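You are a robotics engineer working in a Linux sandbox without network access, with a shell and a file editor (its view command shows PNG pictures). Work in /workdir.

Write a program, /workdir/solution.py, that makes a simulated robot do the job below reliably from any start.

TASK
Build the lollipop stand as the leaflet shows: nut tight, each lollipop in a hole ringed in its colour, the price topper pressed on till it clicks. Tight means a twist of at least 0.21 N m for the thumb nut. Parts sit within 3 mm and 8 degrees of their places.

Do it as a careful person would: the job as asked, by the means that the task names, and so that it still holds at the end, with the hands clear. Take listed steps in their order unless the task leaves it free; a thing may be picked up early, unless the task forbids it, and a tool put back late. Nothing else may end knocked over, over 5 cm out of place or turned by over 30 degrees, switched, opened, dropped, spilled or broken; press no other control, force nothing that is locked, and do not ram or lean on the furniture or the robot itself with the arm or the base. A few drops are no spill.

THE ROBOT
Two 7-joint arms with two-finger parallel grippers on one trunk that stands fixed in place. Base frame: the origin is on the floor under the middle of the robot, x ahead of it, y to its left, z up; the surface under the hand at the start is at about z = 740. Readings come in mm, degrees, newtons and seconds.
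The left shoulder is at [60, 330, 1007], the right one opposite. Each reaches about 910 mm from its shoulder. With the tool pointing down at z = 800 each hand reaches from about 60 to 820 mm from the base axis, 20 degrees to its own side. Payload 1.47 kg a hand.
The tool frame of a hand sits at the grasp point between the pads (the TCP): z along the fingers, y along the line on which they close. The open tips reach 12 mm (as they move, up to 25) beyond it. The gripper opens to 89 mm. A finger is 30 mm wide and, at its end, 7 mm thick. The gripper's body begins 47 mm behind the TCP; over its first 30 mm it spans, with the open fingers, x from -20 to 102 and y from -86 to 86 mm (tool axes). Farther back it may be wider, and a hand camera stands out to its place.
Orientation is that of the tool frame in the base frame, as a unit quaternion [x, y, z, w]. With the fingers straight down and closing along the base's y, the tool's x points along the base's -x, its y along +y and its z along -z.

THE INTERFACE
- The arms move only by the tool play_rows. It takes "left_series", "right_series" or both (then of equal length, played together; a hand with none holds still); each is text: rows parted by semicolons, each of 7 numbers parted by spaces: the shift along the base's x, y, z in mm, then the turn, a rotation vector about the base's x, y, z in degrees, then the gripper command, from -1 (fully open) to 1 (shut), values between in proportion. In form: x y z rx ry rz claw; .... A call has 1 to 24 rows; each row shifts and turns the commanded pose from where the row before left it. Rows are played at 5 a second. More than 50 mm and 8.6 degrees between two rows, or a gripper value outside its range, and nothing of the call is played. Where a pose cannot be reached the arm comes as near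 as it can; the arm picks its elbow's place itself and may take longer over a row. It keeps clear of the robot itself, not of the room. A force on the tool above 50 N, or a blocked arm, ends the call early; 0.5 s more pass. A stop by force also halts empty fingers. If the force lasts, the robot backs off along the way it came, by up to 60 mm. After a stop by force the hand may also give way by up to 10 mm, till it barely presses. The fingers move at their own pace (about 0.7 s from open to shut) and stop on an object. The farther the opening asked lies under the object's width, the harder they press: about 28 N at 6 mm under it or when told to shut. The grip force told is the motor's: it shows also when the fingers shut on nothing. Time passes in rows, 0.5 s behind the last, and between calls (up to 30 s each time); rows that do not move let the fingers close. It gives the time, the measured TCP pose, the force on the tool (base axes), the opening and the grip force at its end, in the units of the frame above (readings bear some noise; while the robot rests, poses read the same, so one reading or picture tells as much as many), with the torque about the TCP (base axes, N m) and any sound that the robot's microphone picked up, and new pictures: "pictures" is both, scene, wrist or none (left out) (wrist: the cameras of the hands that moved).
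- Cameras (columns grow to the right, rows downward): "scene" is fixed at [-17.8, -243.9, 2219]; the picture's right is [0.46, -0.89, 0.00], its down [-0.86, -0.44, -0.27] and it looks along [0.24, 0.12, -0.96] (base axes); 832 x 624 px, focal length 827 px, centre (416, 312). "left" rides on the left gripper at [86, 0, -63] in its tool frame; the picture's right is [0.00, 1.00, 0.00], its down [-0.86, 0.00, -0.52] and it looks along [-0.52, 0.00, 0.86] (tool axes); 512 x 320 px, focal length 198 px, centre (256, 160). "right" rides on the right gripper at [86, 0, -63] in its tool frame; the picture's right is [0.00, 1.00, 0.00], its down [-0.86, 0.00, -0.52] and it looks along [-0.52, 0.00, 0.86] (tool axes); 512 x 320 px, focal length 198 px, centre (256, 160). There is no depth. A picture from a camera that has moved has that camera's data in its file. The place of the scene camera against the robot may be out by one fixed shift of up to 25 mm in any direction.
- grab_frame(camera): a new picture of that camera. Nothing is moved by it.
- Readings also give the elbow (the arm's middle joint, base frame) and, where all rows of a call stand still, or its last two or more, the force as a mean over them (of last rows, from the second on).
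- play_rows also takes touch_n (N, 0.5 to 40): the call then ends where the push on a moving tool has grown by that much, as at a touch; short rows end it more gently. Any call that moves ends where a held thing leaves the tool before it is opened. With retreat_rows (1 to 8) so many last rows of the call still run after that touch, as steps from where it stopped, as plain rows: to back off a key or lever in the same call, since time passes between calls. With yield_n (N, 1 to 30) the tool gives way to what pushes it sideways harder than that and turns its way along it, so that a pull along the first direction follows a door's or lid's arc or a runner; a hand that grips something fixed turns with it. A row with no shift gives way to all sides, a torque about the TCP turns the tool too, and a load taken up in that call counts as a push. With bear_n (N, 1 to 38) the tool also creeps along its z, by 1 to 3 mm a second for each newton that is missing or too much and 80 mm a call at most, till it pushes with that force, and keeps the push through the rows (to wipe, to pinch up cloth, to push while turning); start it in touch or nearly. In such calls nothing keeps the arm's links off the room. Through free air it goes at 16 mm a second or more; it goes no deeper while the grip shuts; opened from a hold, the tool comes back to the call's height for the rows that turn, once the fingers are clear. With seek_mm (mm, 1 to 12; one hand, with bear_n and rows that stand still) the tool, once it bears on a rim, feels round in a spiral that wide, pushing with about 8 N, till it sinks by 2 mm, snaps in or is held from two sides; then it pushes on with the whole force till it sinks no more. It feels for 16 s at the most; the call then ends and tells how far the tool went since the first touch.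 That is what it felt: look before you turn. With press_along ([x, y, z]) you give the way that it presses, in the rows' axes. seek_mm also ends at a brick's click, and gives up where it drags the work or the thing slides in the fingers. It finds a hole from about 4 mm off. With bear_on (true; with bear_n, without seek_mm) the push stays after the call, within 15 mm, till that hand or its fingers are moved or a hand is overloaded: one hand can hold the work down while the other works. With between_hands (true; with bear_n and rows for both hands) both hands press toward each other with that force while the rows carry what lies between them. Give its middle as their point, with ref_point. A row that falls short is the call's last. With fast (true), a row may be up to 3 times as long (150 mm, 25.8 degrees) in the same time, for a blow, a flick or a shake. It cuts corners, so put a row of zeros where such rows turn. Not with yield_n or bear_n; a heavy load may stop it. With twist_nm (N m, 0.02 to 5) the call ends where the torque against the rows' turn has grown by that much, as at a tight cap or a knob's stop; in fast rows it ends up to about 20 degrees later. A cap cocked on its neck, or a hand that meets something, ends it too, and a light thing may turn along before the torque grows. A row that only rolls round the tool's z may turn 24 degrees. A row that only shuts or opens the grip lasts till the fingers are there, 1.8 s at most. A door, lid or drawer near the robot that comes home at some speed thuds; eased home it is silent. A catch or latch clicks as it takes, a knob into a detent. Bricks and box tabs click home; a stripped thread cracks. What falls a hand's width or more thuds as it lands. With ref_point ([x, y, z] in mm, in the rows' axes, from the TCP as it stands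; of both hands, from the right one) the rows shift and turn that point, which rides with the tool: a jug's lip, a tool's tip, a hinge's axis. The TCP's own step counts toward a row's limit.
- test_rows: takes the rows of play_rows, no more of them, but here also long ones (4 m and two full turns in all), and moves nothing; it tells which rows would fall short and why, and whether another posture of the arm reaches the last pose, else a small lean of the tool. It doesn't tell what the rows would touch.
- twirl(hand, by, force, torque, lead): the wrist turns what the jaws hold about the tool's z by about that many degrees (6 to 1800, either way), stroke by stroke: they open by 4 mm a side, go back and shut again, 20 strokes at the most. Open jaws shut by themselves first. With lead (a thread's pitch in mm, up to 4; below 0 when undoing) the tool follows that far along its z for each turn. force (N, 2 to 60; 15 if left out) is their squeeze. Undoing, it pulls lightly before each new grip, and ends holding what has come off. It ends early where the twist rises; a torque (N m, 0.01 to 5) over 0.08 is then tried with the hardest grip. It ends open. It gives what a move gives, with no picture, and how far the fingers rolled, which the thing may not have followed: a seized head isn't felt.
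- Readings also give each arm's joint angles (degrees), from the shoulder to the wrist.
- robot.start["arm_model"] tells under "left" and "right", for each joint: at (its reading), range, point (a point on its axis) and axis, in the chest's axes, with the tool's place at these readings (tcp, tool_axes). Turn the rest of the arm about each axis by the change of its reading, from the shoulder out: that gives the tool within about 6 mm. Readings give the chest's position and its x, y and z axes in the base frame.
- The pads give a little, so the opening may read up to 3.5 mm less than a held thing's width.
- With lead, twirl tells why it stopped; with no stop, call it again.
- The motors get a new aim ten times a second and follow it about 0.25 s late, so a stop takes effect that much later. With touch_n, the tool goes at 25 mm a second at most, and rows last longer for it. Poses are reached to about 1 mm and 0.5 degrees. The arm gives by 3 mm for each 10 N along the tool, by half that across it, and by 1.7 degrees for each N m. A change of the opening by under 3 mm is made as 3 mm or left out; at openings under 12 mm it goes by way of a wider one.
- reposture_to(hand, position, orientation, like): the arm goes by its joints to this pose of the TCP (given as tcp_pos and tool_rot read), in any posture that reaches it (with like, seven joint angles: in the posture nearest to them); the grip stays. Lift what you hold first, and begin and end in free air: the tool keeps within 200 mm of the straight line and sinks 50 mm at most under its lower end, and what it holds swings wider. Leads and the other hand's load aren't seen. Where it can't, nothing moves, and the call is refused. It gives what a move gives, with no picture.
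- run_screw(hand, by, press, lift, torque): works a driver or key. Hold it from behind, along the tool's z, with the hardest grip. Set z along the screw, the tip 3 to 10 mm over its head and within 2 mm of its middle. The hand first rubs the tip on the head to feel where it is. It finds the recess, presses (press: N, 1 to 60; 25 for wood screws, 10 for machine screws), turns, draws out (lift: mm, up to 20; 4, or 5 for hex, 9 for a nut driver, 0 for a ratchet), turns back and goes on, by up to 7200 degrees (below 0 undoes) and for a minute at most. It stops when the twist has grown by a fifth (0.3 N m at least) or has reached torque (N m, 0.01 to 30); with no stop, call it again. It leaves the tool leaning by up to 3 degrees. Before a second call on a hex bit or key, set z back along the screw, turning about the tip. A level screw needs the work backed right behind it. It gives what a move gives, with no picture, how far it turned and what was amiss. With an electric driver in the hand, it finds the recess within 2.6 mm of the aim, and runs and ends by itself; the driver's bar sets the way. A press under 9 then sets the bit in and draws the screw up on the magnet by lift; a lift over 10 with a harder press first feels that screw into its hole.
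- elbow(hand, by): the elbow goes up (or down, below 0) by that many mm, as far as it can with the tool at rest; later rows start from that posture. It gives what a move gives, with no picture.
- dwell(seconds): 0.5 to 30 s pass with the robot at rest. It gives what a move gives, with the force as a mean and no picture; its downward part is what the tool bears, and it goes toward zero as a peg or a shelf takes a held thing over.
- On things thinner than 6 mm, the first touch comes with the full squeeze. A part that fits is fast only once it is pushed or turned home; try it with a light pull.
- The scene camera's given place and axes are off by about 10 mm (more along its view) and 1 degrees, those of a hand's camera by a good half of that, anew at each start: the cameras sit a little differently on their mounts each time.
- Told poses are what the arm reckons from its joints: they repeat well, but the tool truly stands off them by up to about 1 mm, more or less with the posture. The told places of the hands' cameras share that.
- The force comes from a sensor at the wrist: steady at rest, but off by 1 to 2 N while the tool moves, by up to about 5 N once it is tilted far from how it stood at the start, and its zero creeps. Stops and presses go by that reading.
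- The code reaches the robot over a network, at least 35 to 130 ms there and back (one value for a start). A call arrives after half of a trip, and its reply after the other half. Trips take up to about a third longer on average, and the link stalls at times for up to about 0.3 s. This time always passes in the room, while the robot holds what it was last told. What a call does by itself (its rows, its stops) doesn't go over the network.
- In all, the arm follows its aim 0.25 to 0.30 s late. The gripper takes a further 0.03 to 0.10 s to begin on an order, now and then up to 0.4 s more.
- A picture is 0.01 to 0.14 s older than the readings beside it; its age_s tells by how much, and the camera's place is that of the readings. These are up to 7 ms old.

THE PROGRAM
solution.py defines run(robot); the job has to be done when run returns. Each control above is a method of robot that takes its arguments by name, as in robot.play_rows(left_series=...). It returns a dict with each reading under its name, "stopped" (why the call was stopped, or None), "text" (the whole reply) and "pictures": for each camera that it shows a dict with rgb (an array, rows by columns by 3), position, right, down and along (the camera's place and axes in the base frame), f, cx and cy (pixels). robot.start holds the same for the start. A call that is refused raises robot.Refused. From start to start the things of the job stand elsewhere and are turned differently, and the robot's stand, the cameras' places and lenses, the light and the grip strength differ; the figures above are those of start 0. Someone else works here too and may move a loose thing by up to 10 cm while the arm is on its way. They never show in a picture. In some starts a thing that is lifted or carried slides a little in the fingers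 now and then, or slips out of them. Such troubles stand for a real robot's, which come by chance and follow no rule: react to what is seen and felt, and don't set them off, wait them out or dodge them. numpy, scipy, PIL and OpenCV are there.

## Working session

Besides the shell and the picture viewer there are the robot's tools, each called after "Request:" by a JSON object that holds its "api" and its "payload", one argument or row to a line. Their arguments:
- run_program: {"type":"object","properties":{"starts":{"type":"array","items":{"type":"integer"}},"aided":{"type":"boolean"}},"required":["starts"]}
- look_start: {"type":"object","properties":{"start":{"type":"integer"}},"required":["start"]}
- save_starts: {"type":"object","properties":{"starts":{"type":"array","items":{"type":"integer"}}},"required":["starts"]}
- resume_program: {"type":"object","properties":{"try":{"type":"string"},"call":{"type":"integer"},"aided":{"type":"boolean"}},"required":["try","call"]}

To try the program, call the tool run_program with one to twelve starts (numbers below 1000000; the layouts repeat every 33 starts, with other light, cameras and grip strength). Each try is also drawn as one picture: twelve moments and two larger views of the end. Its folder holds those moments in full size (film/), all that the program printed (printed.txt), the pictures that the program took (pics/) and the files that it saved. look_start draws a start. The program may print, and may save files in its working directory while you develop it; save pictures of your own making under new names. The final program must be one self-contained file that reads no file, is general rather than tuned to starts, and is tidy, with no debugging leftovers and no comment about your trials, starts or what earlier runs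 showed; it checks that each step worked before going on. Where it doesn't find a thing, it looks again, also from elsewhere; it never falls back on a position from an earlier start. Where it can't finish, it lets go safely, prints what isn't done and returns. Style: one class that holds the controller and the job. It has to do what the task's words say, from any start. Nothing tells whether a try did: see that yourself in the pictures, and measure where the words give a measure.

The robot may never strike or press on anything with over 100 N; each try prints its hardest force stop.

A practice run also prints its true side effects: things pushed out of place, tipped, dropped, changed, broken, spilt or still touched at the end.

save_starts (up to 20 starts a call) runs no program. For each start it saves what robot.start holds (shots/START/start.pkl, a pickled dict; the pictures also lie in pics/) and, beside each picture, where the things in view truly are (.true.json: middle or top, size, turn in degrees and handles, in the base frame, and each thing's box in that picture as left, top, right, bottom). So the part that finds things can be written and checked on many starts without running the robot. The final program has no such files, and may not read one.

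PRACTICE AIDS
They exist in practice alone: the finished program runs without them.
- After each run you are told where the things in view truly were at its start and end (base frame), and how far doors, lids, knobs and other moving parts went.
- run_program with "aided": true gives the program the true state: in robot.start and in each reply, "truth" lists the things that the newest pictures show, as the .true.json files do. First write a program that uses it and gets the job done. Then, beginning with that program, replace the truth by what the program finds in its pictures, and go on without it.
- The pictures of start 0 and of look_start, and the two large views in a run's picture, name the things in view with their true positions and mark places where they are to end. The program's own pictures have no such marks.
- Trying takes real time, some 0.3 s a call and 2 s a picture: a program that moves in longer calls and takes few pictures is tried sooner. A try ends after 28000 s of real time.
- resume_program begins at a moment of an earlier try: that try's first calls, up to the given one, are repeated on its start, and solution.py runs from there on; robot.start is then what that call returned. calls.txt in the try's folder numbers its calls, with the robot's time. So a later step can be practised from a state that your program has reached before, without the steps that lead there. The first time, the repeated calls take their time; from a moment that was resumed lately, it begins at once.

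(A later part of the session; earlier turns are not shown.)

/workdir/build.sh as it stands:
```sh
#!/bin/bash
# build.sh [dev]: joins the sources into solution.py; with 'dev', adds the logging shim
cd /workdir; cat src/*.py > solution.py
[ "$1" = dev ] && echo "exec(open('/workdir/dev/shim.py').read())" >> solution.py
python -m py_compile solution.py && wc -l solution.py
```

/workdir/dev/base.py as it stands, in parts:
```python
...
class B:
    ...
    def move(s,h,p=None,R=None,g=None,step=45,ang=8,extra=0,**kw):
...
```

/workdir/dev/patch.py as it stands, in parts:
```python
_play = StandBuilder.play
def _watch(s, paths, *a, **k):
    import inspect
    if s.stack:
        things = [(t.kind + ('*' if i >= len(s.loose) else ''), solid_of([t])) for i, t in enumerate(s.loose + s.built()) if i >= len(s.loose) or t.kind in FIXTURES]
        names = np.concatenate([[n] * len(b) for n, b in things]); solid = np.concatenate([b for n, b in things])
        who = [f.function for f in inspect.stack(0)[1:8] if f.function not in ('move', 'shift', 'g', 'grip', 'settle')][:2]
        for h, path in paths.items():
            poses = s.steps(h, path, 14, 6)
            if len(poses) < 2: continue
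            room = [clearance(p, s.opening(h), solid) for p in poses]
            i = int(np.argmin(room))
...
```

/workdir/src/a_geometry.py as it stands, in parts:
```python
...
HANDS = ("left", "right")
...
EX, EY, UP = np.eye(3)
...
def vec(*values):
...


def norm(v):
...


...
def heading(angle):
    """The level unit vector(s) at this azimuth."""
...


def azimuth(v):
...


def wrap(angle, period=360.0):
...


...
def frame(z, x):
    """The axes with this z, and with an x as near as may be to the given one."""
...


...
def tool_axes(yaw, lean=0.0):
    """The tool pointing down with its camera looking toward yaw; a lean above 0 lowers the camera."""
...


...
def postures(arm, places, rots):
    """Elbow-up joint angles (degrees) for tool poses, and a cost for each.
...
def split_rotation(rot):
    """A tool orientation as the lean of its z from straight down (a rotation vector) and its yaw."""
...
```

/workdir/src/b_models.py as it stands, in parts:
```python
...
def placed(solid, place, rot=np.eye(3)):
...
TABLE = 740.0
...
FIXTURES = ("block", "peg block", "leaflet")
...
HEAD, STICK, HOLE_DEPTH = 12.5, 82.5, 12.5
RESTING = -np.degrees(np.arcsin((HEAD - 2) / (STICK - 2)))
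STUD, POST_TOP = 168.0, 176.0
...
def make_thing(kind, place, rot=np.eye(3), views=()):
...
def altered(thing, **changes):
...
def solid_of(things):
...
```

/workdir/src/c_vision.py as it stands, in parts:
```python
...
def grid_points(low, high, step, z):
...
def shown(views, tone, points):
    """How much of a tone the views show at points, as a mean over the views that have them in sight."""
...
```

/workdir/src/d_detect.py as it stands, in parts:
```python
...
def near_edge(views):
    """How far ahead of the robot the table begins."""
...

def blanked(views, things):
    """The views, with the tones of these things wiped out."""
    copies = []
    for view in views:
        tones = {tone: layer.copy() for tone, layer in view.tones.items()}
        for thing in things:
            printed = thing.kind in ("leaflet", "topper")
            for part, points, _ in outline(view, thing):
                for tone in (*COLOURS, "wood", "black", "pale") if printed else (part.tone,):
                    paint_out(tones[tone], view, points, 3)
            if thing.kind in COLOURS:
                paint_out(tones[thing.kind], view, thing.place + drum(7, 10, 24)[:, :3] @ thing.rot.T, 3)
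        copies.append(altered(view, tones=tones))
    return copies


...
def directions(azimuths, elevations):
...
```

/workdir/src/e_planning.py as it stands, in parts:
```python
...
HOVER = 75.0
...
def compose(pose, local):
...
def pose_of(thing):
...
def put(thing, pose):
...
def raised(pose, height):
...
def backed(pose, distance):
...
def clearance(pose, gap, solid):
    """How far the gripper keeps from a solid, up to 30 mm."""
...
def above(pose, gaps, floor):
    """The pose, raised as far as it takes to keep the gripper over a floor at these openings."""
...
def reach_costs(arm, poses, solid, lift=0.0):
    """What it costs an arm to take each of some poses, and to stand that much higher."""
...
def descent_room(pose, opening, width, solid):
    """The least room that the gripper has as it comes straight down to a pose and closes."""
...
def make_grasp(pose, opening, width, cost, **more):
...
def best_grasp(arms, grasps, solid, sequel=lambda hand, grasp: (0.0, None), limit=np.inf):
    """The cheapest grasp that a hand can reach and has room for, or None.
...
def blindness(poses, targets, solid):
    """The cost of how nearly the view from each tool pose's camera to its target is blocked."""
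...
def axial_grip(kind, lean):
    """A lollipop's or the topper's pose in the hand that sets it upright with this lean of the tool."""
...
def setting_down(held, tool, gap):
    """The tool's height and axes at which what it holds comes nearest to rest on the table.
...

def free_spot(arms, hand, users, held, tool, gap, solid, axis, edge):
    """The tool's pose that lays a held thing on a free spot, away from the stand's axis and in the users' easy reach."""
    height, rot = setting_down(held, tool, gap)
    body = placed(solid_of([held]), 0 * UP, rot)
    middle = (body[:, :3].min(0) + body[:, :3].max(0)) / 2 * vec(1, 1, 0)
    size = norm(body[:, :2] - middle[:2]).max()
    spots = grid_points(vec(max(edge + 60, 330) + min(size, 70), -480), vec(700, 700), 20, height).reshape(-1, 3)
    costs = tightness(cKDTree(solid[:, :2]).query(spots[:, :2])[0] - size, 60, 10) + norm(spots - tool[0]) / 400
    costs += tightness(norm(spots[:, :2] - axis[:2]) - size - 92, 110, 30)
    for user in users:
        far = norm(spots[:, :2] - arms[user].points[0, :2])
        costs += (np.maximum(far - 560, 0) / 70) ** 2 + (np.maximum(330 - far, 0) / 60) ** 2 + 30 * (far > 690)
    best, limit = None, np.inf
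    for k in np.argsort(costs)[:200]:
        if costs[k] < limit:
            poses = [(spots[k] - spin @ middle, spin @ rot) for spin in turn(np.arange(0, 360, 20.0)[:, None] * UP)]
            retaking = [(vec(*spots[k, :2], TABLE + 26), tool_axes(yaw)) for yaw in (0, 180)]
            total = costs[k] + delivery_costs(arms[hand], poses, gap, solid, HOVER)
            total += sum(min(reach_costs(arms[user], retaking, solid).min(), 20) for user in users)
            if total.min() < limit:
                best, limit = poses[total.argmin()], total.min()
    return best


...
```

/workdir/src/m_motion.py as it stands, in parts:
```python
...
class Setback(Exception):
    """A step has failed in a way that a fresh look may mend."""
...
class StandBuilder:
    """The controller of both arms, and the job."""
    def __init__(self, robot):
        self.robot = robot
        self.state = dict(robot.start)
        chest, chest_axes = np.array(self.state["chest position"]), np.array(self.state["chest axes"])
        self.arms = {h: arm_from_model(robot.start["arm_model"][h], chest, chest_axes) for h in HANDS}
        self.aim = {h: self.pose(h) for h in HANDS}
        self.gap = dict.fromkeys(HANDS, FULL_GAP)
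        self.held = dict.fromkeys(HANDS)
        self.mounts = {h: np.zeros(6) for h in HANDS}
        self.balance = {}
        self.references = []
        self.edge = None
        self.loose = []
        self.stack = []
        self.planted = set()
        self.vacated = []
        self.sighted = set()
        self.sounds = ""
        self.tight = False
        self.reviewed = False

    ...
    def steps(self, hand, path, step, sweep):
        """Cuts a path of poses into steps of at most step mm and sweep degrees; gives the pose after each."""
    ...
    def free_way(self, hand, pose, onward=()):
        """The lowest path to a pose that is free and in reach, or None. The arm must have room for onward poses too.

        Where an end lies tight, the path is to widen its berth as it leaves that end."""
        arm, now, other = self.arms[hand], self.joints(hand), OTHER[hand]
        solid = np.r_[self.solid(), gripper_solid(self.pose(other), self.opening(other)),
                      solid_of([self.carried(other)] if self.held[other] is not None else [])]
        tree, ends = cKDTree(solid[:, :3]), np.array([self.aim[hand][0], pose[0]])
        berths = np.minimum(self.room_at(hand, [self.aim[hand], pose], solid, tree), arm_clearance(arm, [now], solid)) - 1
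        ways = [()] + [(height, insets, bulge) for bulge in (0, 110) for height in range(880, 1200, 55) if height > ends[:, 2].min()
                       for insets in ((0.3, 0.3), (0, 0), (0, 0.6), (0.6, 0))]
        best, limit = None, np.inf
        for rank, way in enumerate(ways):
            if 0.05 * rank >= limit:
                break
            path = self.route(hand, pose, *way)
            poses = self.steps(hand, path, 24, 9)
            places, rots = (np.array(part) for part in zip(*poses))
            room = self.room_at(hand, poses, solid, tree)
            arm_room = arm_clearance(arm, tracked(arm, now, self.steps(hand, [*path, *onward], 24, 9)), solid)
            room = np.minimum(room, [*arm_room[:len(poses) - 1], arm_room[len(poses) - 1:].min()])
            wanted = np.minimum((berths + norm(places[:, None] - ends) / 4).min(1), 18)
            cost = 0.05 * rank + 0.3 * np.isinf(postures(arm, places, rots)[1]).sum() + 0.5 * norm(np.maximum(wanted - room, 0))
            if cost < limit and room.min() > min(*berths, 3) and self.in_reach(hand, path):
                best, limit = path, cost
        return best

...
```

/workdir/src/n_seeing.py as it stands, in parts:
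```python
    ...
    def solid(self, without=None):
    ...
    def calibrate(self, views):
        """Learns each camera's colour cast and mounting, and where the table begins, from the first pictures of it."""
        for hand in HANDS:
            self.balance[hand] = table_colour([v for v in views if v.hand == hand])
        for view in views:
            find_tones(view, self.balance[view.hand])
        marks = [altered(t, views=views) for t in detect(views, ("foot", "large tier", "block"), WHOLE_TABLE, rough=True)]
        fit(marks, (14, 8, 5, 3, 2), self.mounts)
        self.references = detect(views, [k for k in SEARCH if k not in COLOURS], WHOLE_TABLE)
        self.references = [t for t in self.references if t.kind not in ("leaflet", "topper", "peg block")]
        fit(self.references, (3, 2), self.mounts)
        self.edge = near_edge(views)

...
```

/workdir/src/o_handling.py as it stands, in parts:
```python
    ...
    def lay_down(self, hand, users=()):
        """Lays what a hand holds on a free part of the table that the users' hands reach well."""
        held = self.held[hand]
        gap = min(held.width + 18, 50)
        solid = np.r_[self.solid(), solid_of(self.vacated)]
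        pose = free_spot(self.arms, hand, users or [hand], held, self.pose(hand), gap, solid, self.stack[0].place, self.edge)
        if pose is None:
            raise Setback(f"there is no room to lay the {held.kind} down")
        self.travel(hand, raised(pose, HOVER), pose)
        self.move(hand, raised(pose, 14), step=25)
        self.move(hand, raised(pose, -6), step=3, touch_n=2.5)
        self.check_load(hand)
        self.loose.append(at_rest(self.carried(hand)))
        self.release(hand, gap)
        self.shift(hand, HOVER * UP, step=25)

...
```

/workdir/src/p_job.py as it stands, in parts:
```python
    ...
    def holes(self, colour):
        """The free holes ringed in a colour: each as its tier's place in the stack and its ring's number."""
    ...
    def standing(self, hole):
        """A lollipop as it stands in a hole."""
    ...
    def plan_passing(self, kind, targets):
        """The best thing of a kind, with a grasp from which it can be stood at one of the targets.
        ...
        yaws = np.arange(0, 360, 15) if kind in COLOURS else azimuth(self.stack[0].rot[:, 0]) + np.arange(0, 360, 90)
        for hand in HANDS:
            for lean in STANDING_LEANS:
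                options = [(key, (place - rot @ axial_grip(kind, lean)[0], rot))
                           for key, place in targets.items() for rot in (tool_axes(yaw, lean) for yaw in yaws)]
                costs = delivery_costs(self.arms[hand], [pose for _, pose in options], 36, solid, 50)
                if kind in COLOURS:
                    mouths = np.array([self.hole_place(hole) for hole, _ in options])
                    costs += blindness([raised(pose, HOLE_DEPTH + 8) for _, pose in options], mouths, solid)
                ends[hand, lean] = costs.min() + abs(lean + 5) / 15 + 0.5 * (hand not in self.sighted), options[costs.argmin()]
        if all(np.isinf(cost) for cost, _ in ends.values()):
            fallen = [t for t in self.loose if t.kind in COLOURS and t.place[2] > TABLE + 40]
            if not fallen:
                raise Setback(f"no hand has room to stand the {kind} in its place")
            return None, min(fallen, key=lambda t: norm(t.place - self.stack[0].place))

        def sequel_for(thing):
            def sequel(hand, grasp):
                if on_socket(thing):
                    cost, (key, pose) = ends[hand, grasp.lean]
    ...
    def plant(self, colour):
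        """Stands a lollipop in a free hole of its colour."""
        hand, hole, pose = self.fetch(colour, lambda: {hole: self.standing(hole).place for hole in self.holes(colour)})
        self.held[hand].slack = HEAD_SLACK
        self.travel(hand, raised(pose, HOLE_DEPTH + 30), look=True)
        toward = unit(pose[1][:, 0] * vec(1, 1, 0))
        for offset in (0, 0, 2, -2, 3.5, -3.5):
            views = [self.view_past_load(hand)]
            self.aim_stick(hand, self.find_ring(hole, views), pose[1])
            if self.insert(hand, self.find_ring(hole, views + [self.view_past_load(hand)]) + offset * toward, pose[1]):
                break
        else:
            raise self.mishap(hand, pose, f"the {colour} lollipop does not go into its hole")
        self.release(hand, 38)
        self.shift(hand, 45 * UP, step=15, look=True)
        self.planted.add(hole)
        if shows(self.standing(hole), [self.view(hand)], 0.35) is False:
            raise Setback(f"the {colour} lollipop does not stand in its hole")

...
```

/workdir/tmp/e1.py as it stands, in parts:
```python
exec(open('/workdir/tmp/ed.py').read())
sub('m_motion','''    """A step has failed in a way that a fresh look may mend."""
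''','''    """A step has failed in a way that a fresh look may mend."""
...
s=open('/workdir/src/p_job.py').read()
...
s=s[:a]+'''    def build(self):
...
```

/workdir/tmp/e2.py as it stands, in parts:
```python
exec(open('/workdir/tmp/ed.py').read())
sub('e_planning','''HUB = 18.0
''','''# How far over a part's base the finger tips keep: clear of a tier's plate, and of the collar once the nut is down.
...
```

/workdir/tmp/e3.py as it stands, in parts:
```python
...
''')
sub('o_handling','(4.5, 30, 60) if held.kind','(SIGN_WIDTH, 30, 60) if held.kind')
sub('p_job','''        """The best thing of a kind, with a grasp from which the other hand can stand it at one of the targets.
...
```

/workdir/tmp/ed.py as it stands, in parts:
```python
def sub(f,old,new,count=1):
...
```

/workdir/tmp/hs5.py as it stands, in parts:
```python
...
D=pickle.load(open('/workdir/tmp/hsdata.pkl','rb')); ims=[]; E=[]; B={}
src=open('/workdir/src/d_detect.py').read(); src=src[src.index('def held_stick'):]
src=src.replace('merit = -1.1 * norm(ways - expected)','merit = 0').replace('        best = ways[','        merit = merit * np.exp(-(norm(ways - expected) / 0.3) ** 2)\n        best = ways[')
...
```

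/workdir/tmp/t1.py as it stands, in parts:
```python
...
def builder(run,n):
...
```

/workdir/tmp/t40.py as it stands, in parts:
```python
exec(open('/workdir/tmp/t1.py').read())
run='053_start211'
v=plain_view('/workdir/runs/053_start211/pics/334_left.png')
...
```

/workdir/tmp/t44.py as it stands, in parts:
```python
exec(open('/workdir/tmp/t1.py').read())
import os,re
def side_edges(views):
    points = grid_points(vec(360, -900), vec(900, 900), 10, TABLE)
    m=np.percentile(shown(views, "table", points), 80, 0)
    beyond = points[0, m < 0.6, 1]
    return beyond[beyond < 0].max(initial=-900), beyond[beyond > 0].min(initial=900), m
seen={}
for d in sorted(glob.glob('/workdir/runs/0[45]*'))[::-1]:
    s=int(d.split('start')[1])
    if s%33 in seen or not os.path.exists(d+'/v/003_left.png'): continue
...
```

View /workdir/tmp/b.png

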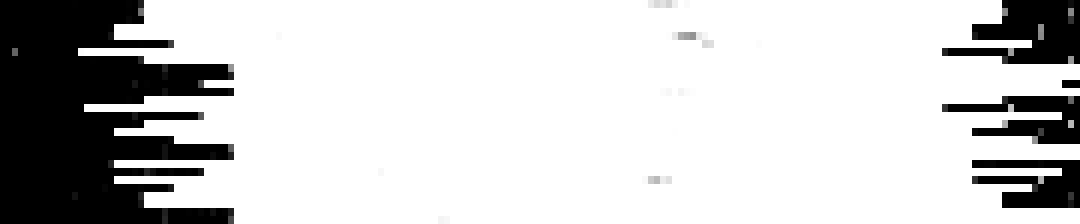

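```bash
cd /workdir && cat > tmp/e50.py <<'E'
exec(open('/workdir/tmp/ed.py').read())
sub('d_detect','''def blanked(views''','''def side_edges(views):
    """Where the table ends to the right and to the left."""
    points = grid_points(vec(360, -900), vec(900, 900), 10, TABLE)
    beyond = points[0, np.percentile(shown(views, "table", points), 80, 0) < 0.6, 1]
    return vec(beyond[beyond < -400].max(initial=-900), beyond[beyond > 400].min(initial=900))


def blanked(views''')
sub('n_seeing','''and where the table begins, from''','''and where the table's edges are, from''')
sub('n_seeing','self.edge = near_edge(views)','self.edge, self.sides = near_edge(views), side_edges(views)')
sub('m_motion','        self.edge = None\n','        self.edge = self.sides = None\n')
sub('e_planning','''def free_spot(arms, hand, users, held, tool, gap, solid, axis, edge):
    """The tool's pose that lays a held thing on a free spot, away from''','''def free_spot(arms, hand, users, held, tool, gap, solid, axis, region):
    """The tool's pose that lays a held thing on a free spot of a region, away from''')
sub('e_planning','grid_points(vec(max(edge + 60, 330) + min(size, 70), -480), vec(700, 700), 20, height)','grid_points(region[0] + vec(min(size, 70), 0), region[1], 20, height)')
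sub('o_handling','''        pose = free_spot(self.arms, hand, users or [hand], held, self.pose(hand), gap, solid, self.stack[0].place, self.edge)
''','''        right, left = np.clip(self.sides + vec(160, -160), -480, 640)
        region = vec(max(self.edge + 60, 330), right), vec(700, left)
        pose = free_spot(self.arms, hand, users or [hand], held, self.pose(hand), gap, solid, self.stack[0].place, region)
''')
sub('o_handling','''        self.move(hand, raised(pose, -6), step=3, touch_n=2.5)
''','''        self.move(hand, above(raised(pose, -30), [min(gap, held.width)], TABLE - 6), step=3, touch_n=2.5)
''')
sub('p_job','for offset in (0, 0, 2, -2, 3.5, -3.5):','for offset in (0, 0, -1.2, 1.2, 0, -2.4, 2.4, 0):')
sub('p_job','''                    costs += blindness([raised(pose, HOLE_DEPTH + 8) for _, pose in options], mouths, solid)
''','''                    costs += blindness([raised(pose, HOLE_DEPTH + 8) for _, pose in options], mouths, solid)
                    over_post = [raised(pose, TABLE + POST_TOP + 105 - pose[0][2]) for _, pose in options]
                    costs += 3 * np.isinf(reach_costs(self.arms[hand], over_post, solid))
''')
sub('m_motion','''        Where an end lies tight, the path is to widen its berth as it leaves that end."""''','''        Where an end lies tight, the path is to widen its berth as it leaves that end. A narrow path is cut into short steps."""''')
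sub('m_motion','''                best, limit = path, cost
''','''                best, limit = path if (wanted - room).max() < 3 else self.steps(hand, path, 16, 5), cost
''')
E
python tmp/e50.py && cat > tmp/t45.py <<'E'
exec(open('/workdir/tmp/t1.py').read())
run='053_start211'
B=builder(run,250); B.sighted={'left'}
gr,th=B.plan_passing('red',{h:B.standing(h).place for h in B.holes('red')})
hand,lean,taking,key,pose=gr.plan
print(hand,lean,key,pose[0],split_rotation(pose[1]),gr.cost)
for h in B.holes('red'):
  gr,th=B.plan_passing('red',{h:B.standing(h).place})
  hand,lean,taking,key,pose=gr.plan
  print(hand,lean,key,pose[0],split_rotation(pose[1]),gr.cost,[postures(B.arms[hand],*raised(pose,z))[0][0,3] for z in (0,50,150)])
for lean in (0,-10,-20):
    held=altered(put(make_thing('red',0*UP,np.eye(3)),axial_grip('red',lean)),width=25)
    z,rot=setting_down(held,(0*UP,tool_axes(0,lean)),43)
    low=above((vec(0,0,z-30),rot),[25],TABLE)
    print(lean,z,split_rotation(rot)[0],low[0],compose(low,pose_of(held))[0])
for lean in range(-69,-40,3): print(lean, above((vec(0,0,700),tool_axes(0,lean)),[25],TABLE)[0][2]-15*np.cos(np.radians(lean)),end='; ')
E
python tmp/t45.py
```

```text
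left -20 (2, 6) [ 625.1  -144.3   878.09] (array([-19.32,  -5.18,   0.  ]), np.float64(105.00000000000001)) 3.741360000905298
left -10 (2, 2) [559.4   -6.58 878.77] (array([10., -0.,  0.]), np.float64(-90.00000000000001)) 6.653671166647351 [np.float64(81.8493657253951), np.float64(77.01929049625494), np.float64(59.93793228125412)]
left -20 (2, 6) [ 625.1  -144.3   878.09] (array([-19.32,  -5.18,   0.  ]), np.float64(105.00000000000001)) 3.741360000905298 [np.float64(66.08571608293258), np.float64(61.66490995407182), np.float64(40.71731570818997)]
0 776.2241391815762 [ 0. 69.  0.] [  0.     0.   765.12] [-14.     0.   759.74]
-10 788.8360842734389 [ 0. 69.  0.] [  0.     0.   765.12] [-14.     0.   759.74]
-20 786.6273717879245 [  0. -45.   0.] [  0.     0.   777.48] [ 10.61   0.   766.87]
-69 759.7443415804889; -66 757.6349694143718; -63 757.7536726936412; -60 757.8237143900999; -57 757.8449025243266; -54 757.8171790211181; -51 757.7406198686697; -48 757.6154349102966; -45 757.4419672692682; -42 757.220692408331; 
```

```bash
cd /workdir && cp dev/patch.py dev/patch_watch.py && cat >> dev/patch.py <<'E'
_ins = StandBuilder.insert; _cnt = [0]
def _fail(s, *a):
    _cnt[0] += 1
    if _cnt[0] in (1, 3, 5): raise Setback('forced')
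    return _ins(s, *a)
StandBuilder.insert = _fail
E
echo "053_start211 250" > dev/resume.txt && ./build.sh dev && sed -n 249,251p runs/053_start211/calls.txt
```

```text
2320 solution.py
249 556.0 s play_rows
250 557.4 s play_rows
251 559.6 s elbow
```

Request:
{"api": "resume_program", "payload": {
  "try": "053_start211",
  "call": 250
}}

```text
start 211: the program ran to its end; ended at 611 s after 31 calls; force stops 0; side effects: lolly cherry is still touched; picture: runs/054_start211/film.png
truly, at the start (base frame, mm): stand foot middle [593.0, -77.0, 828.0], turned -154.0 degrees; large tier middle [545.0, 179.0, 761.0], turned -89.0 degrees; small tier middle [794.0, 295.0, 759.0], turned -158.0 degrees; spacer middle [366.0, 239.0, 751.0], turned 57.0 degrees; spacer middle [606.0, 421.0, 751.0], turned 51.0 degrees; collar middle [435.0, 330.0, 744.0], turned 101.0 degrees; red lollipop middle [354.0, -512.0, 748.0], turned -84.0 degrees; red lollipop middle [747.0, -477.0, 748.0], turned -48.0 degrees; red lollipop middle [371.0, -309.0, 748.0], turned 138.0 degrees; red lollipop middle [615.0, -517.0, 748.0], turned 134.0 degrees; green lollipop middle [461.0, -330.0, 748.0], turned -119.0 degrees; green lollipop middle [548.0, -210.0, 748.0], turned 69.0 degrees; green lollipop middle [290.0, -369.0, 746.0], turned 103.0 degrees; green lollipop middle [423.0, -178.0, 748.0], turned 1.0 degrees; yellow lollipop middle [350.0, -95.0, 748.0], turned -82.0 degrees; yellow lollipop middle [646.0, -546.0, 748.0], turned 63.0 degrees
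truly, at the end (base frame, mm): stand foot middle [593.0, -77.0, 828.0], turned -154.0 degrees; large tier middle [593.0, -77.0, 799.0], turned -65.0 degrees; small tier middle [593.0, -77.0, 861.0], turned -155.0 degrees; collar middle [593.0, -77.0, 884.0], turned 102.0 degrees; red lollipop middle [630.0, -135.0, 967.0], turned 30.0 degrees; red lollipop middle [662.0, -44.0, 829.0], turned 106.0 degrees; red lollipop middle [519.0, -111.0, 829.0], turned -63.0 degrees; red lollipop middle [615.0, -517.0, 748.0], turned 134.0 degrees; green lollipop middle [461.0, -330.0, 748.0], turned -119.0 degrees; green lollipop middle [548.0, -210.0, 748.0], turned 69.0 degrees; green lollipop middle [290.0, -369.0, 746.0], turned 103.0 degrees; green lollipop middle [423.0, -178.0, 748.0], turned 1.0 degrees; yellow lollipop middle [350.0, -95.0, 748.0], turned -82.0 degrees; yellow lollipop middle [646.0, -546.0, 748.0], turned 63.0 degrees; yellow lollipop middle [650.0, -277.0, 748.0], turned -18.0 degrees; yellow lollipop middle [543.0, -506.0, 748.0], turned 104.0 degrees
[279 plant] Setback: forced.
y", line 2312, in build
    stage()
    ~~~~~^^
  File "solution.py", line 2279, in work
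    self.fill(("red", "green"))
    ~~~~~~~~~^^^^^^^^^^^^^^^^^^
  File "solution.py", line 2289, in fill
    self.persist(lambda: not wanted(), lambda: self.plant(wanted()[0]))
    ~~~~~~~~~~~~^^^^^^^^^^^^^^^^^^^^^^^^^^^^^^^^^^^^^^^^^^^^^^^^^^^^^^^
  File "solution.py", line 2252, in persist
    self.review()
    ~~~~~~~~~~~^^
  File "solution.py", line 2242, in review
    self.free_hands()
    ~~~~~~~~~~~~~~~^^
  File "<string>", line 78, in g
  File "solution.py", line 2237, in free_hands
    self.lay_down(hand)
    ~~~~~~~~~~~~~^^^^^^
  File "<string>", line 78, in g
  File "solution.py", line 1780, in lay_down
    right, left = np.clip(self.sides + vec(160, -160), -480, 640)
                          ~~~~~~~~~~~^~~~~~~~~~~~~~~~
TypeError: unsupported operand type(s) for +: 'NoneType' and 'float'

calls 281 t 610.7 cpu 6 stack 7 planted 2 tight True
```

```bash
cd /workdir && cat >> dev/patch.py <<'E'
_bld = StandBuilder.build
def _b2(s):
    s.sides = vec(-770, 670); _bld(s)
StandBuilder.build = _b2
E
```

```text
(no output)
```

Request:
{"api": "resume_program", "payload": {
  "try": "053_start211",
  "call": 250
}}

```text
start 211: the program ran to its end; ended at 1907 s after 703 calls; force stops 0; side effects: none; picture: runs/055_start211/film.png
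truly, at the start (base frame, mm): stand foot middle [593.0, -77.0, 828.0], turned -154.0 degrees; large tier middle [545.0, 179.0, 761.0], turned -89.0 degrees; small tier middle [794.0, 295.0, 759.0], turned -158.0 degrees; spacer middle [366.0, 239.0, 751.0], turned 57.0 degrees; spacer middle [606.0, 421.0, 751.0], turned 51.0 degrees; collar middle [435.0, 330.0, 744.0], turned 101.0 degrees; red lollipop middle [354.0, -512.0, 748.0], turned -84.0 degrees; red lollipop middle [747.0, -477.0, 748.0], turned -48.0 degrees; red lollipop middle [371.0, -309.0, 748.0], turned 138.0 degrees; red lollipop middle [615.0, -517.0, 748.0], turned 134.0 degrees; green lollipop middle [461.0, -330.0, 748.0], turned -119.0 degrees; green lollipop middle [548.0, -210.0, 748.0], turned 69.0 degrees; green lollipop middle [290.0, -369.0, 746.0], turned 103.0 degrees; green lollipop middle [423.0, -178.0, 748.0], turned 1.0 degrees; yellow lollipop middle [350.0, -95.0, 748.0], turned -82.0 degrees; yellow lollipop middle [646.0, -546.0, 748.0], turned 63.0 degrees
truly, at the end (base frame, mm): stand foot middle [593.0, -77.0, 828.0], turned -154.0 degrees; large tier middle [593.0, -77.0, 799.0], turned -65.0 degrees; small tier middle [593.0, -77.0, 861.0], turned -155.0 degrees; collar middle [593.0, -77.0, 884.0], turned 102.0 degrees; red lollipop middle [557.0, -7.0, 829.0], turned -150.0 degrees; red lollipop middle [667.0, -46.0, 829.0], turned 106.0 degrees; red lollipop middle [519.0, -111.0, 829.0], turned -63.0 degrees; red lollipop middle [625.0, -147.0, 829.0], turned -108.0 degrees; green lollipop middle [643.0, -13.0, 748.0], turned -44.0 degrees; green lollipop middle [565.0, -151.0, 829.0], turned -31.0 degrees; green lollipop middle [665.0, -103.0, 829.0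], turned 60.0 degrees; green lollipop middle [619.0, -4.0, 829.0], turned -31.0 degrees; yellow lollipop middle [350.0, -95.0, 748.0], turned -82.0 degrees; yellow lollipop middle [646.0, -546.0, 748.0], turned 63.0 degrees; yellow lollipop middle [650.0, -277.0, 748.0], turned -18.0 degrees; yellow lollipop middle [543.0, -506.0, 748.0], turned 104.0 degrees
[279 plant] Setback: forced.
[392 plant] Setback: forced.
[443 plant] Setback: the red has slipped out of the right hand.
[575 plant] Setback: the green has slipped out of the left hand.
[626 plant] Setback: forced.
[804 relocate] Setback: no hand can take the green.
[828 relocate] Setback: no hand can take the green.
[848 relocate] Setback: no hand can take the green.
[868 relocate] Setback: no hand can take the green.
[889 relocate] Setback: no hand can take the green.
[910 relocate] Setback: no hand can take the green.
[930 relocate] Setback: no hand can take the green.
[951 relocate] Setback: no hand can take the green.
Stopping: no hand can take the green.
Not done: stand 1 green lollipop(s); stand 4 yellow lollipop(s); press the topper on.
calls 953 t 1907.2 cpu 279 stack 7 planted 7 tight True
```

```bash
cd /workdir && for r in "277 290" "392 402" "626 636"; do W=120 ./lg 055_start211 $r | grep -vE "^ ?\[|test|pic\] l.* r " ; echo; done;  W=150 ./lg 055_start211 560 577 | grep -vE "^ ?\[|test"
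```

```text
 277 604.9 r24 l [625.5,-128.8,1046.3] g24.8 F[-0.1,-1.0,0.1] 
 278 607.0 r5 [pic] l [627.1,-146.0,921.0] g24.8 F[-0.2,-0.3,-0.3] 
## aim_stick left [ 626.4 -149.8 794. ] [[ 0.2 -1. 0.1]
 279 608.3 r3 [pic] l [614.5,-140.0,909.8] g24.8 F[-0.3,-0.5,-0.1] 
 => aim_stick hole [ 626.4 -149.8 794. ] tip [-33. -0.7 89.9] head [ 2.1 -0. 15.3] cpu0.1
!! SETBACK forced
# free_hands @279
 280 610.3 r6 l [614.5,-140.2,1020.7] g24.8 F[-0.2,-0.3,0.1] 
 281 611.3 r1 r [310.2,-558.9,1040.2] g40.8 F[-0.7,-0.6,0.1] 
## lay_down left @281
 285 616.2 r16 l [329.9,2.2,857.0] g24.8 F[0.3,-0.9,0.5] 
 286 617.5 r3 l [330.0,3.0,795.8] g24.8 F[0.2,-0.6,0.7] 
 287 619.9 r9 touch_n=2.5 l [329.7,3.2,772.0] g24.8 F[0.5,-1.2,1.3] 
 288 621.1 r1 l [329.7,3.3,771.9] g43.2 F[0.4,-1.0,0.6] 
 289 622.3 r3 l [330.3,3.2,846.9] g43.2 F[0.3,-1.0,0.5] 
 => lay_down [] cpu1.0
 290 623.2 elbow r0 by=300 l [330.6,2.7,847.0] g43.2 F[0.0,-0.9,0.6] left hand out of reach, approached as far as the ar

 392 805.6 r3 [pic] r [631.1,-140.6,909.5] g24.8 F[-0.4,-0.5,0.3] 
 => aim_stick hole [ 625.6 -148.2 794. ] tip [-1.7 0.6 99.4] head [ 1.2 0. 16.9] cpu0.1
!! SETBACK forced
# free_hands @392
 393 806.6 r1 l [309.9,558.6,1039.6] g40.8 F[0.4,0.0,-0.2] 
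 394 808.4 r6 r [631.2,-140.3,1021.2] g24.8 F[-0.6,-0.3,-0.1] 
## lay_down right @394
 396 814.1 r12 r [445.6,105.0,853.4] g24.8 F[-0.8,-0.3,0.6] 
 397 815.4 r3 r [446.0,105.9,792.8] g24.8 F[-0.7,-0.2,0.1] 
 398 818.6 r12 touch_n=2.5 r [445.9,105.6,762.3] g24.8 F[-0.9,-0.5,1.4] T
 399 819.6 r1 r [445.9,105.6,762.3] g43.2 F[-0.8,-0.3,0.7] 
 400 820.9 r3 r [445.6,105.6,837.6] g43.2 F[-1.1,-0.1,0.6] 
 => lay_down [] cpu2.6

 626 1244.2 r2 [pic] r [615.8,-9.4,909.2] g24.8 F[-0.6,-0.4,0.4] 
 => aim_stick hole [619.5 -0.9 794. ] tip [-3.4 -0. 98. ] head [-0.1 -0.1 15.6] cpu0.1
!! SETBACK forced
# free_hands @626
 627 1245.2 r1 l [309.3,560.2,1039.5] g40.8 F[0.1,-0.6,-0.5] 
 628 1247.0 r6 r [616.5,-9.4,1019.3] g24.8 F[-0.3,-0.1,0.0] 
## lay_down right @628
 630 1253.9 r18 r [442.1,105.5,853.7] g24.8 F[-0.6,-0.4,0.3] 
 631 1255.3 r3 r [441.7,105.8,792.7] g24.8 F[-0.8,-0.8,0.5] 
 632 1258.4 r12 touch_n=2.5 r [441.8,105.2,762.3] g24.8 F[-0.7,-0.2,1.3] T
 633 1259.5 r1 r [441.8,105.2,762.3] g43.2 F[-0.7,-0.3,0.9] 
 634 1260.9 r3 r [441.4,105.8,837.3] g43.2 F[-0.5,-0.4,0.9] 
 => lay_down [] cpu2.6

 561 1137.3 r22 r [582.8,261.0,842.3] g4.1 F[-0.3,-0.5,0.7] 
 563 1140.6 r9 l [581.1,345.4,905.5] g44.9 F[-0.1,-0.5,0.1] 
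 564 1142.3 r2 [pic] l [581.3,344.0,905.8] g44.9 F[0.0,-0.2,0.0] r [582.3,261.0,842.0] g4.1 F[-0.6,-0.4,0.4] 
 565 1143.1 r1 l [581.2,340.5,897.8] g44.9 F[0.2,-0.8,0.2] 
 566 1145.3 r8 touch_n=4 l [583.1,315.7,869.6] g44.9 F[-0.1,-0.6,0.2] 
 567 1146.5 r1 l [582.9,315.6,869.7] g24.8 F[-1.1,-0.7,0.6] 
 568 1147.5 r1 r [582.0,261.3,841.9] g25.8 F[-0.6,-0.2,0.4] 
 569 1149.0 r4 r [582.2,221.9,887.9] g25.8 F[-0.3,-0.4,0.6] 
 572 1153.7 r19 r [306.2,-559.7,1039.8] g25.8 F[-0.8,-0.1,0.4] 
 573 1154.9 elbow r0 by=300 r [306.8,-559.1,1039.4] g25.8 F[-0.7,-0.4,0.6] right hand out of reach, approached as far as the arm can: row 1
 => hand_over ['green[ 0. 0. 15.] az0 el90 s0.81'] cpu1.6
 575 1157.6 r9 [pic] l [620.0,4.1,922.1] g15.0 F[-0.2,0.0,-0.1] heard: thud | stopped in row 9 (left hand): the held thing left the tool; the commande
!! SETBACK the green has slipped out of the left hand
# free_hands @575
 576 1158.5 r1 l [619.9,3.8,922.2] g29.9 F[-0.1,-0.1,-0.2] 
 577 1159.9 r4 l [620.1,3.7,986.0] g29.9 F[0.0,-0.2,-0.6] 
```

```bash
cd /workdir && ls runs/055_start211/snap*.pkl | tail -8 | tr '\n' ' '; python tmp/t18.py 055_start211 805 828 643 -13 750 828; sed -n 60,188p src/b_models.py
```

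```text
runs/055_start211/snap0889.pkl runs/055_start211/snap0891.pkl runs/055_start211/snap0910.pkl runs/055_start211/snap0912.pkl runs/055_start211/snap0930.pkl runs/055_start211/snap0932.pkl runs/055_start211/snap0951.pkl runs/055_start211/snap0953.pkl leaflet [729.94 -67.71 740.  ] az -91 el 90
green [622.58  14.07 752.5 ] az -52 el -7
7
    """Points with a radius each; solids are sets of these."""
    points = np.reshape(points, (-1, 3))
    return np.c_[points, np.full(len(points), radius)]


def rod(start, end, radius):
    return beads(np.linspace(start, end, int(norm(np.subtract(end, start)) / 3) + 2), radius)


def drum(radius, low, high, step=5.0):
    """Beads on the wall and the top of an upright cylinder."""
    hoops = [(radius, z) for z in np.linspace(low, high, int((high - low) / 8) + 2)]
    hoops += [(r, high) for r in np.arange(radius - 1.4 * step, 0, -1.4 * step)]
    return beads(np.concatenate([r * heading(np.linspace(0, 360, int(6.3 * r / step) + 3)) + z * UP for r, z in hoops]))


def slab(length, width, z, step=5.0):
    """Beads on a level rectangle."""
    x, y = (np.linspace(-size / 2, size / 2, int(size / step) + 2) for size in (length, width))
    return beads(np.stack(np.meshgrid(x, y, z), -1))


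def placed(solid, place, rot=np.eye(3)):
    return np.c_[solid[:, :3] @ rot.T + place, solid[:, 3]]


def box_corners(low, high):
    return np.stack(np.meshgrid(*zip(low, high)), -1).reshape(-1, 3)


# -------------------------------------------------------------- the things

TABLE = 740.0
COLOURS = ("red", "green", "yellow")
LYING = (*COLOURS, "topper")
FIXTURES = ("block", "peg block", "leaflet")
# The small round parts, which may tip onto their rims when they fall: radius and height.
SLEEVES = {"spacer": (15, 22), "collar": (16, 9), "nut": (14.7, 14)}
HEAD, STICK, HOLE_DEPTH = 12.5, 82.5, 12.5
RESTING = -np.degrees(np.arcsin((HEAD - 2) / (STICK - 2)))
STUD, POST_TOP = 168.0, 176.0
SIGN = 70.0
RINGS = {"large tier": [(COLOURS[k % 2], 80 * heading(45.0 * k) + 16 * UP) for k in range(8)],
         "small tier": [("yellow", 42 * heading(45.0 + 90 * k) + 16 * UP) for k in range(4)]}
FACING_Y = turn(-90 * EX)
LEANING = turn(18 * EY)

# How far a fit may move a thing: along x, y and z, and about them.
ROUND = vec(30, 30, 0.05, 0.02, 0.02, 0.02)
FLAT = vec(30, 30, 0.05, 0.02, 0.02, 20)
LOOSE = vec(30, 30, 30, 30, 30, 30)
ROLLING = vec(30, 30, 10, 0.02, 0.02, 0.02)


def tier(name, radius, height):
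    parts = [prism("wood", polygon(radius + 0.5), -1, 16, spacing=8, trust=0.02)]
    parts += [spot(colour, 9.25, 0, at) for colour, at in RINGS[name]]
    return parts, np.r_[drum(radius, 0, 16), drum(16, 16, height)], FLAT


def lollipop(colour):
    return [ball(colour, HEAD - 0.7)], np.r_[beads(0 * UP, HEAD), rod(15 * UP, 20 * UP, 5), rod(24 * UP, 80.5 * UP, 2)], ROLLING


# Each kind's parts as they look, its solid, and its slack. Upright things have their origin on the table,
# a lollipop in its head with z along the stick, the topper in its socket's mouth with z toward the sign.
MODELS = {
    "foot": ([prism("red", polygon(67.5), 0, 9, spacing=6)],
             np.r_[drum(68, 0, 13), rod(16 * UP, 128 * UP, 7), rod(128 * UP, 172 * UP, 4.5)], ROUND),
    "large tier": tier("large tier", 92, 42),
    "small tier": tier("small tier", 56, 38),
    "block": ([prism("wood", oblong(310, 95), 0, 23, spacing=8, trust=0.1)]
              + [prism("dark", oblong(4.5, 4.5), 23, 23, (x, y, 0), trust=0.5)
                 for x in np.arange(-137.5, 140, 55) for y in (-30, 30)],
              np.r_[slab(310, 95, 23), slab(310, 95, 12, 7)], FLAT),
    "peg block": ([prism("wood", oblong(58.5, 58.5), 0, 11, trust=0.1)],
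                  np.r_[slab(58.5, 58.5, 11), rod(14 * UP, 21 * UP, 4)], FLAT),
    "leaflet": ([prism("pale", oblong(1, 416), 0, 310, axes=LEANING, spacing=12, trust=0.01),
                 prism("pale", oblong(185, 416), 0, 1, (92, 0, 0), spacing=12, trust=0.01)],
                placed(slab(320, 420, 0, 12) + vec(-160, 0, 0, 2), 0 * UP, LEANING @ turn(90 * EY)), FLAT),
    "topper": ([prism("yellow", polygon(12.5, 28), 0, 14, bevel=(2, 2)), prism("yellow", polygon(4), 16, 41),
                prism("yellow", polygon(28.2), -2.2, 2.2, SIGN * UP, FACING_Y)],
               np.r_[drum(12.5, 0, 14), rod(14 * UP, 42 * UP, 4), placed(drum(26, 0, 0) + vec(0, 0, 0, 2.3), SIGN * UP, FACING_Y)],
               LOOSE),
    "spacer": ([prism("red", polygon(15), 0, 22), spot("dark", 7.7, 22)], drum(15, 0, 22), ROUND),
    "collar": ([spot("pale", 16, 9), spot("dark", 4.3, 9)], drum(16, 0, 9), ROUND),
    "nut": ([prism("black", polygon(14.7), 0, 14)], drum(15, 0, 14), ROUND),
    **{colour: lollipop(colour) for colour in COLOURS},
}


def make_thing(kind, place, rot=np.eye(3), views=()):
    parts, solid, slack = MODELS[kind]
    return SimpleNamespace(kind=kind, place=np.array(place, float), rot=rot, parts=parts, solid=solid, slack=slack,
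                           views=list(views), sighted=0, support=0.0, stick=1.0)


def altered(thing, **changes):
    return SimpleNamespace(**{**vars(thing), **changes})


def tipped(thing):
    return thing.kind in SLEEVES and thing.rot[2, 2] < 0.5


def on_socket(thing):
    return thing.kind == "topper" and thing.rot[2, 2] > 0.9


def solid_of(things):
    return np.concatenate([np.zeros((0, 4))] + [placed(t.solid, t.place, t.rot) for t in things])


def distance(thing, other):
    return cKDTree(solid_of([thing])[:, :3]).query(solid_of([other])[:, :3])[0].min()


# ------------------------------------------------------------- the gripper

FINGER_BOXES = 8
CAMERA = vec(86, 0, -63)
MOUNT_SLACK = vec(5, 5, 12, 0.6, 0.6, 0.6)


def tip_reach(gap):
    """How far the finger tips stand out beyond the TCP."""
    return np.interp(gap, [0, 20, 35, 50, 70, FULL_GAP], [25, 25, 24, 22, 18, 12])
```

View /workdir/tmp/a.png

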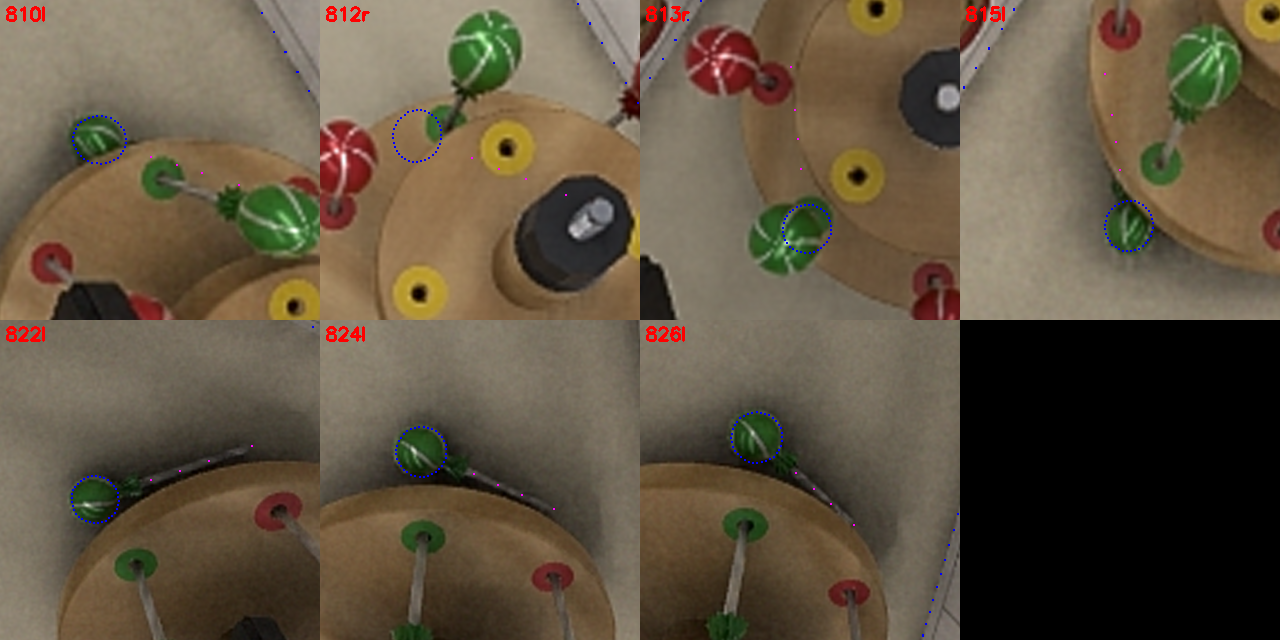

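```bash
cd /workdir && nproc && cat > tmp/t46.py <<'E'
import os
os.environ['OMP_NUM_THREADS']=os.environ['OPENBLAS_NUM_THREADS']='1'
exec(open('/workdir/tmp/t1.py').read())
from multiprocessing import Pool
def flat_grasps(thing):
    grasps=[]; stem = placed(thing.solid[1:], *pose_of(thing))
    for skew, side, lean, depth, opening in product(range(-60,61,12),(0,180),(0,-15,-30,-45,-57,-68),(15,20),(38,32)):
        rot=tool_axes(azimuth(thing.rot[:,2])+side+skew,lean)
        pose=above((thing.place-depth*rot[:,2],rot),(opening,25),TABLE+1.5)
        x,y,z=(thing.place-pose[0])@rot
        if z<21.5 and abs(x)<9 and clearance(pose,25,stem)>0.4: grasps.append(make_grasp(pose,opening,25.,5+(lean/30)**2,tag=(skew,lean,depth,opening)))
    return grasps
CASES=[('055_start211',828),('053_start208',560),('053_start213',560),('053_start215',560),('053_start217',560),('053_start212',560)]
def one(k):
    rng=np.random.default_rng(k); B=builder(*CASES[k%len(CASES)]); ax=B.stack[0].place
    if k==0: t=[t for t in B.loose if t.kind=='green'][0]; B.loose=[x for x in B.loose if x is not t]
    else:
        B.loose=[t for t in B.loose if t.kind in FIXTURES]
        S=B.solid(); tree=cKDTree(S[:,:3]); lf=[t for t in B.loose if t.kind=='leaflet'][0]
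        while True:
            t=make_thing('green',ax+rng.uniform(81,130)*heading(rng.uniform(0,360))+HEAD*UP,frame(directions(rng.uniform(0,360),RESTING)[0],UP))
            b=solid_of([t])
            if (tree.query(b[:,:3])[0]-b[:,3]).min()>0.5 and norm(b[:,:2]-ax[:2]).min()>70 and b[:,0].max()<lf.place[0]-5: break
    S=B.solid(); out=[]
    for G in (all_grasps,flat_grasps):
        g=None
        for lee in (0,1.2):
            g=g or best_grasp(B.arms,G(t),S-vec(0,0,0,lee))
        out.append(g)
        if g: break
    d=t.place-ax
    return k,round(norm(d[:2])),round(azimuth(d)),round(abs(wrap(azimuth(t.rot[:,2])-azimuth(d)))),'old' if out[0] else ('new',out[1].tag,out[1].hand) if out[1] else None
if __name__=='__main__':
    R=Pool(os.cpu_count()).map(one,range(120))
    print(sum(r[4]=='old' for r in R),sum(r[4] is None for r in R),len(R))
    for r in sorted(R,key=lambda r:r[1]):
        if r[4]!='old': print(r[0]%6,*r[1:],end=' | ')
E
time python tmp/t46.py
```

```text
2
86 34 120
5 83 -178 5 None | 5 83 -173 52 None | 1 83 170 3 None | 5 84 54 2 None | 4 85 -141 83 None | 2 86 -144 46 None | 5 87 180 37 None | 5 87 -125 72 None | 2 87 93 53 None | 4 87 -56 16 None | 5 88 -88 96 None | 1 89 0 78 None | 2 89 -154 70 None | 0 89 -149 86 None | 3 89 61 121 None | 5 91 -51 124 None | 4 91 -107 5 None | 0 93 -19 87 None | 0 93 154 121 None | 5 93 -170 84 None | 0 95 72 124 None | 2 95 166 122 None | 3 96 -151 76 None | 4 96 -43 131 None | 1 96 -145 60 None | 2 97 -5 119 None | 4 97 -51 81 None | 0 98 86 59 None | 1 99 -146 72 None | 0 99 -115 59 None | 0 109 31 133 None | 0 117 -36 54 None | 0 122 2 81 None | 0 130 -49 113 None | 
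real	6m39.646s
user	11m33.011s
sys	0m46.613s
```

```bash
cd /workdir && cat > tmp/t47.py <<'E'
__name__='x'
exec(open('/workdir/tmp/t46.py').read())
B=builder(*CASES[0]); t=[t for t in B.loose if t.kind=='green'][0]; S=B.solid(t)
G=flat_grasps(t); print(len(G))
rc={h:reach_costs(B.arms[h],[g.pose for g in G],S,HOVER) for h in HANDS}
rows=[]
for i,g in enumerate(G):
    c=min(clearance(g.pose,gap,S) for gap in (g.opening,25))
    if c>0.5: rows.append((round(c,1),g.tag,round(descent_room(g.pose,g.opening,25,S),1),round(min(clearance(backed(g.pose,d),g.opening,S) for d in (10,20,40,60)),1),round(rc['left'][i],1),round(rc['right'][i],1)))
print(len(rows))
for r in sorted(rows)[::-1][:25]: print(*r)
E
python tmp/t47.py
```

```text
176
2
1.4 (-36, -68, 15, 38) 0.0 1.5 inf inf
1.4 (-36, -68, 15, 32) 0.0 1.6 inf inf
```

```bash
cd /workdir && python - <<'E'
import glob,re,os
tot=sl=slr=0
for d in sorted(glob.glob('runs/0[345]*')):
    f=d+'/log.txt'
    if not os.path.exists(f): f=d+'/printed.txt'
    if not os.path.exists(f): continue
    t=open(f).read(); S=re.findall(r'(?:SETBACK|Setback:) (.*)',t)
    n=sum(bool(re.search('(red|green|yellow) has slipped',s)) for s in S); m=sum('slipped' in s for s in S)
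    tot+=1; sl+=n; slr+=m>0
    bad=[s for s in set(S) if S.count(s)>=5]
    if bad:
        k=re.search('red|green|yellow',bad[0]); last=t[t.rfind('=> survey'):].split('#')[0]
        print(d[5:],n,bad,[l.strip()[:48] for l in last.split('\n') if l.strip().startswith(('foot','leaflet',k[0] if k else 'zz'))])
print(tot,slr,sl)
E
```

```text
038_start128 1 ['no yellow is to be seen.'] []
038_start99 3 ['no yellow is to be seen.'] []
047_start75 0 ['no hand can take the green'] ['foot[541.5 204.5 740. ] yaw68.0 s0.98 st1.00', 'leaflet[707.8 278.2 740. ] yaw2.9 s0.52 st1.00', 'green[376.2 -25.2 752.5] az102 el-7 s0.73 st0.41', 'green[616.6 -78.4 752.5] az-30 el-7 s0.70 st0.38', 'green[697.9 189.9 752.5] az-82 el-7 s0.63 st0.26', 'green[643.6 217.7 752.5] az-51 el-6 s0.71 st0.36']
048_start136 0 ['no red is to be seen'] ['foot[509.2 -60.2 740. ] yaw88.0 s0.97 st1.00', 'leaflet[765.5  50.4 740. ] yaw-1.0 s0.66 st1.00']
049_start137 0 ['no green is to be seen'] ['foot[551.9  37.3 740. ] yaw85.2 s0.98 st1.00', 'leaflet[703.3 163.9 740. ] yaw7.8 s0.56 st1.00']
053_start211 1 ['no hand can take the red'] ['foot[593.2 -76.4 740. ] yaw24.8 s0.97 st1.00', 'leaflet[729.8 -67.5 740. ] yaw-2.8 s0.49 st1.00', 'red[690.1 -56.4 752.5] az-77 el-7 s0.75 st0.37 c']
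055_start211 2 ['no hand can take the green'] ['foot[592.9 -76.5 740. ] yaw24.8 s0.97 st1.00', 'leaflet[730.  -67.6 740. ] yaw-2.8 s0.54 st1.00', 'green[622.5  14.3 752.5] az-52 el-7 s0.65 st0.37']
105 36 56
```

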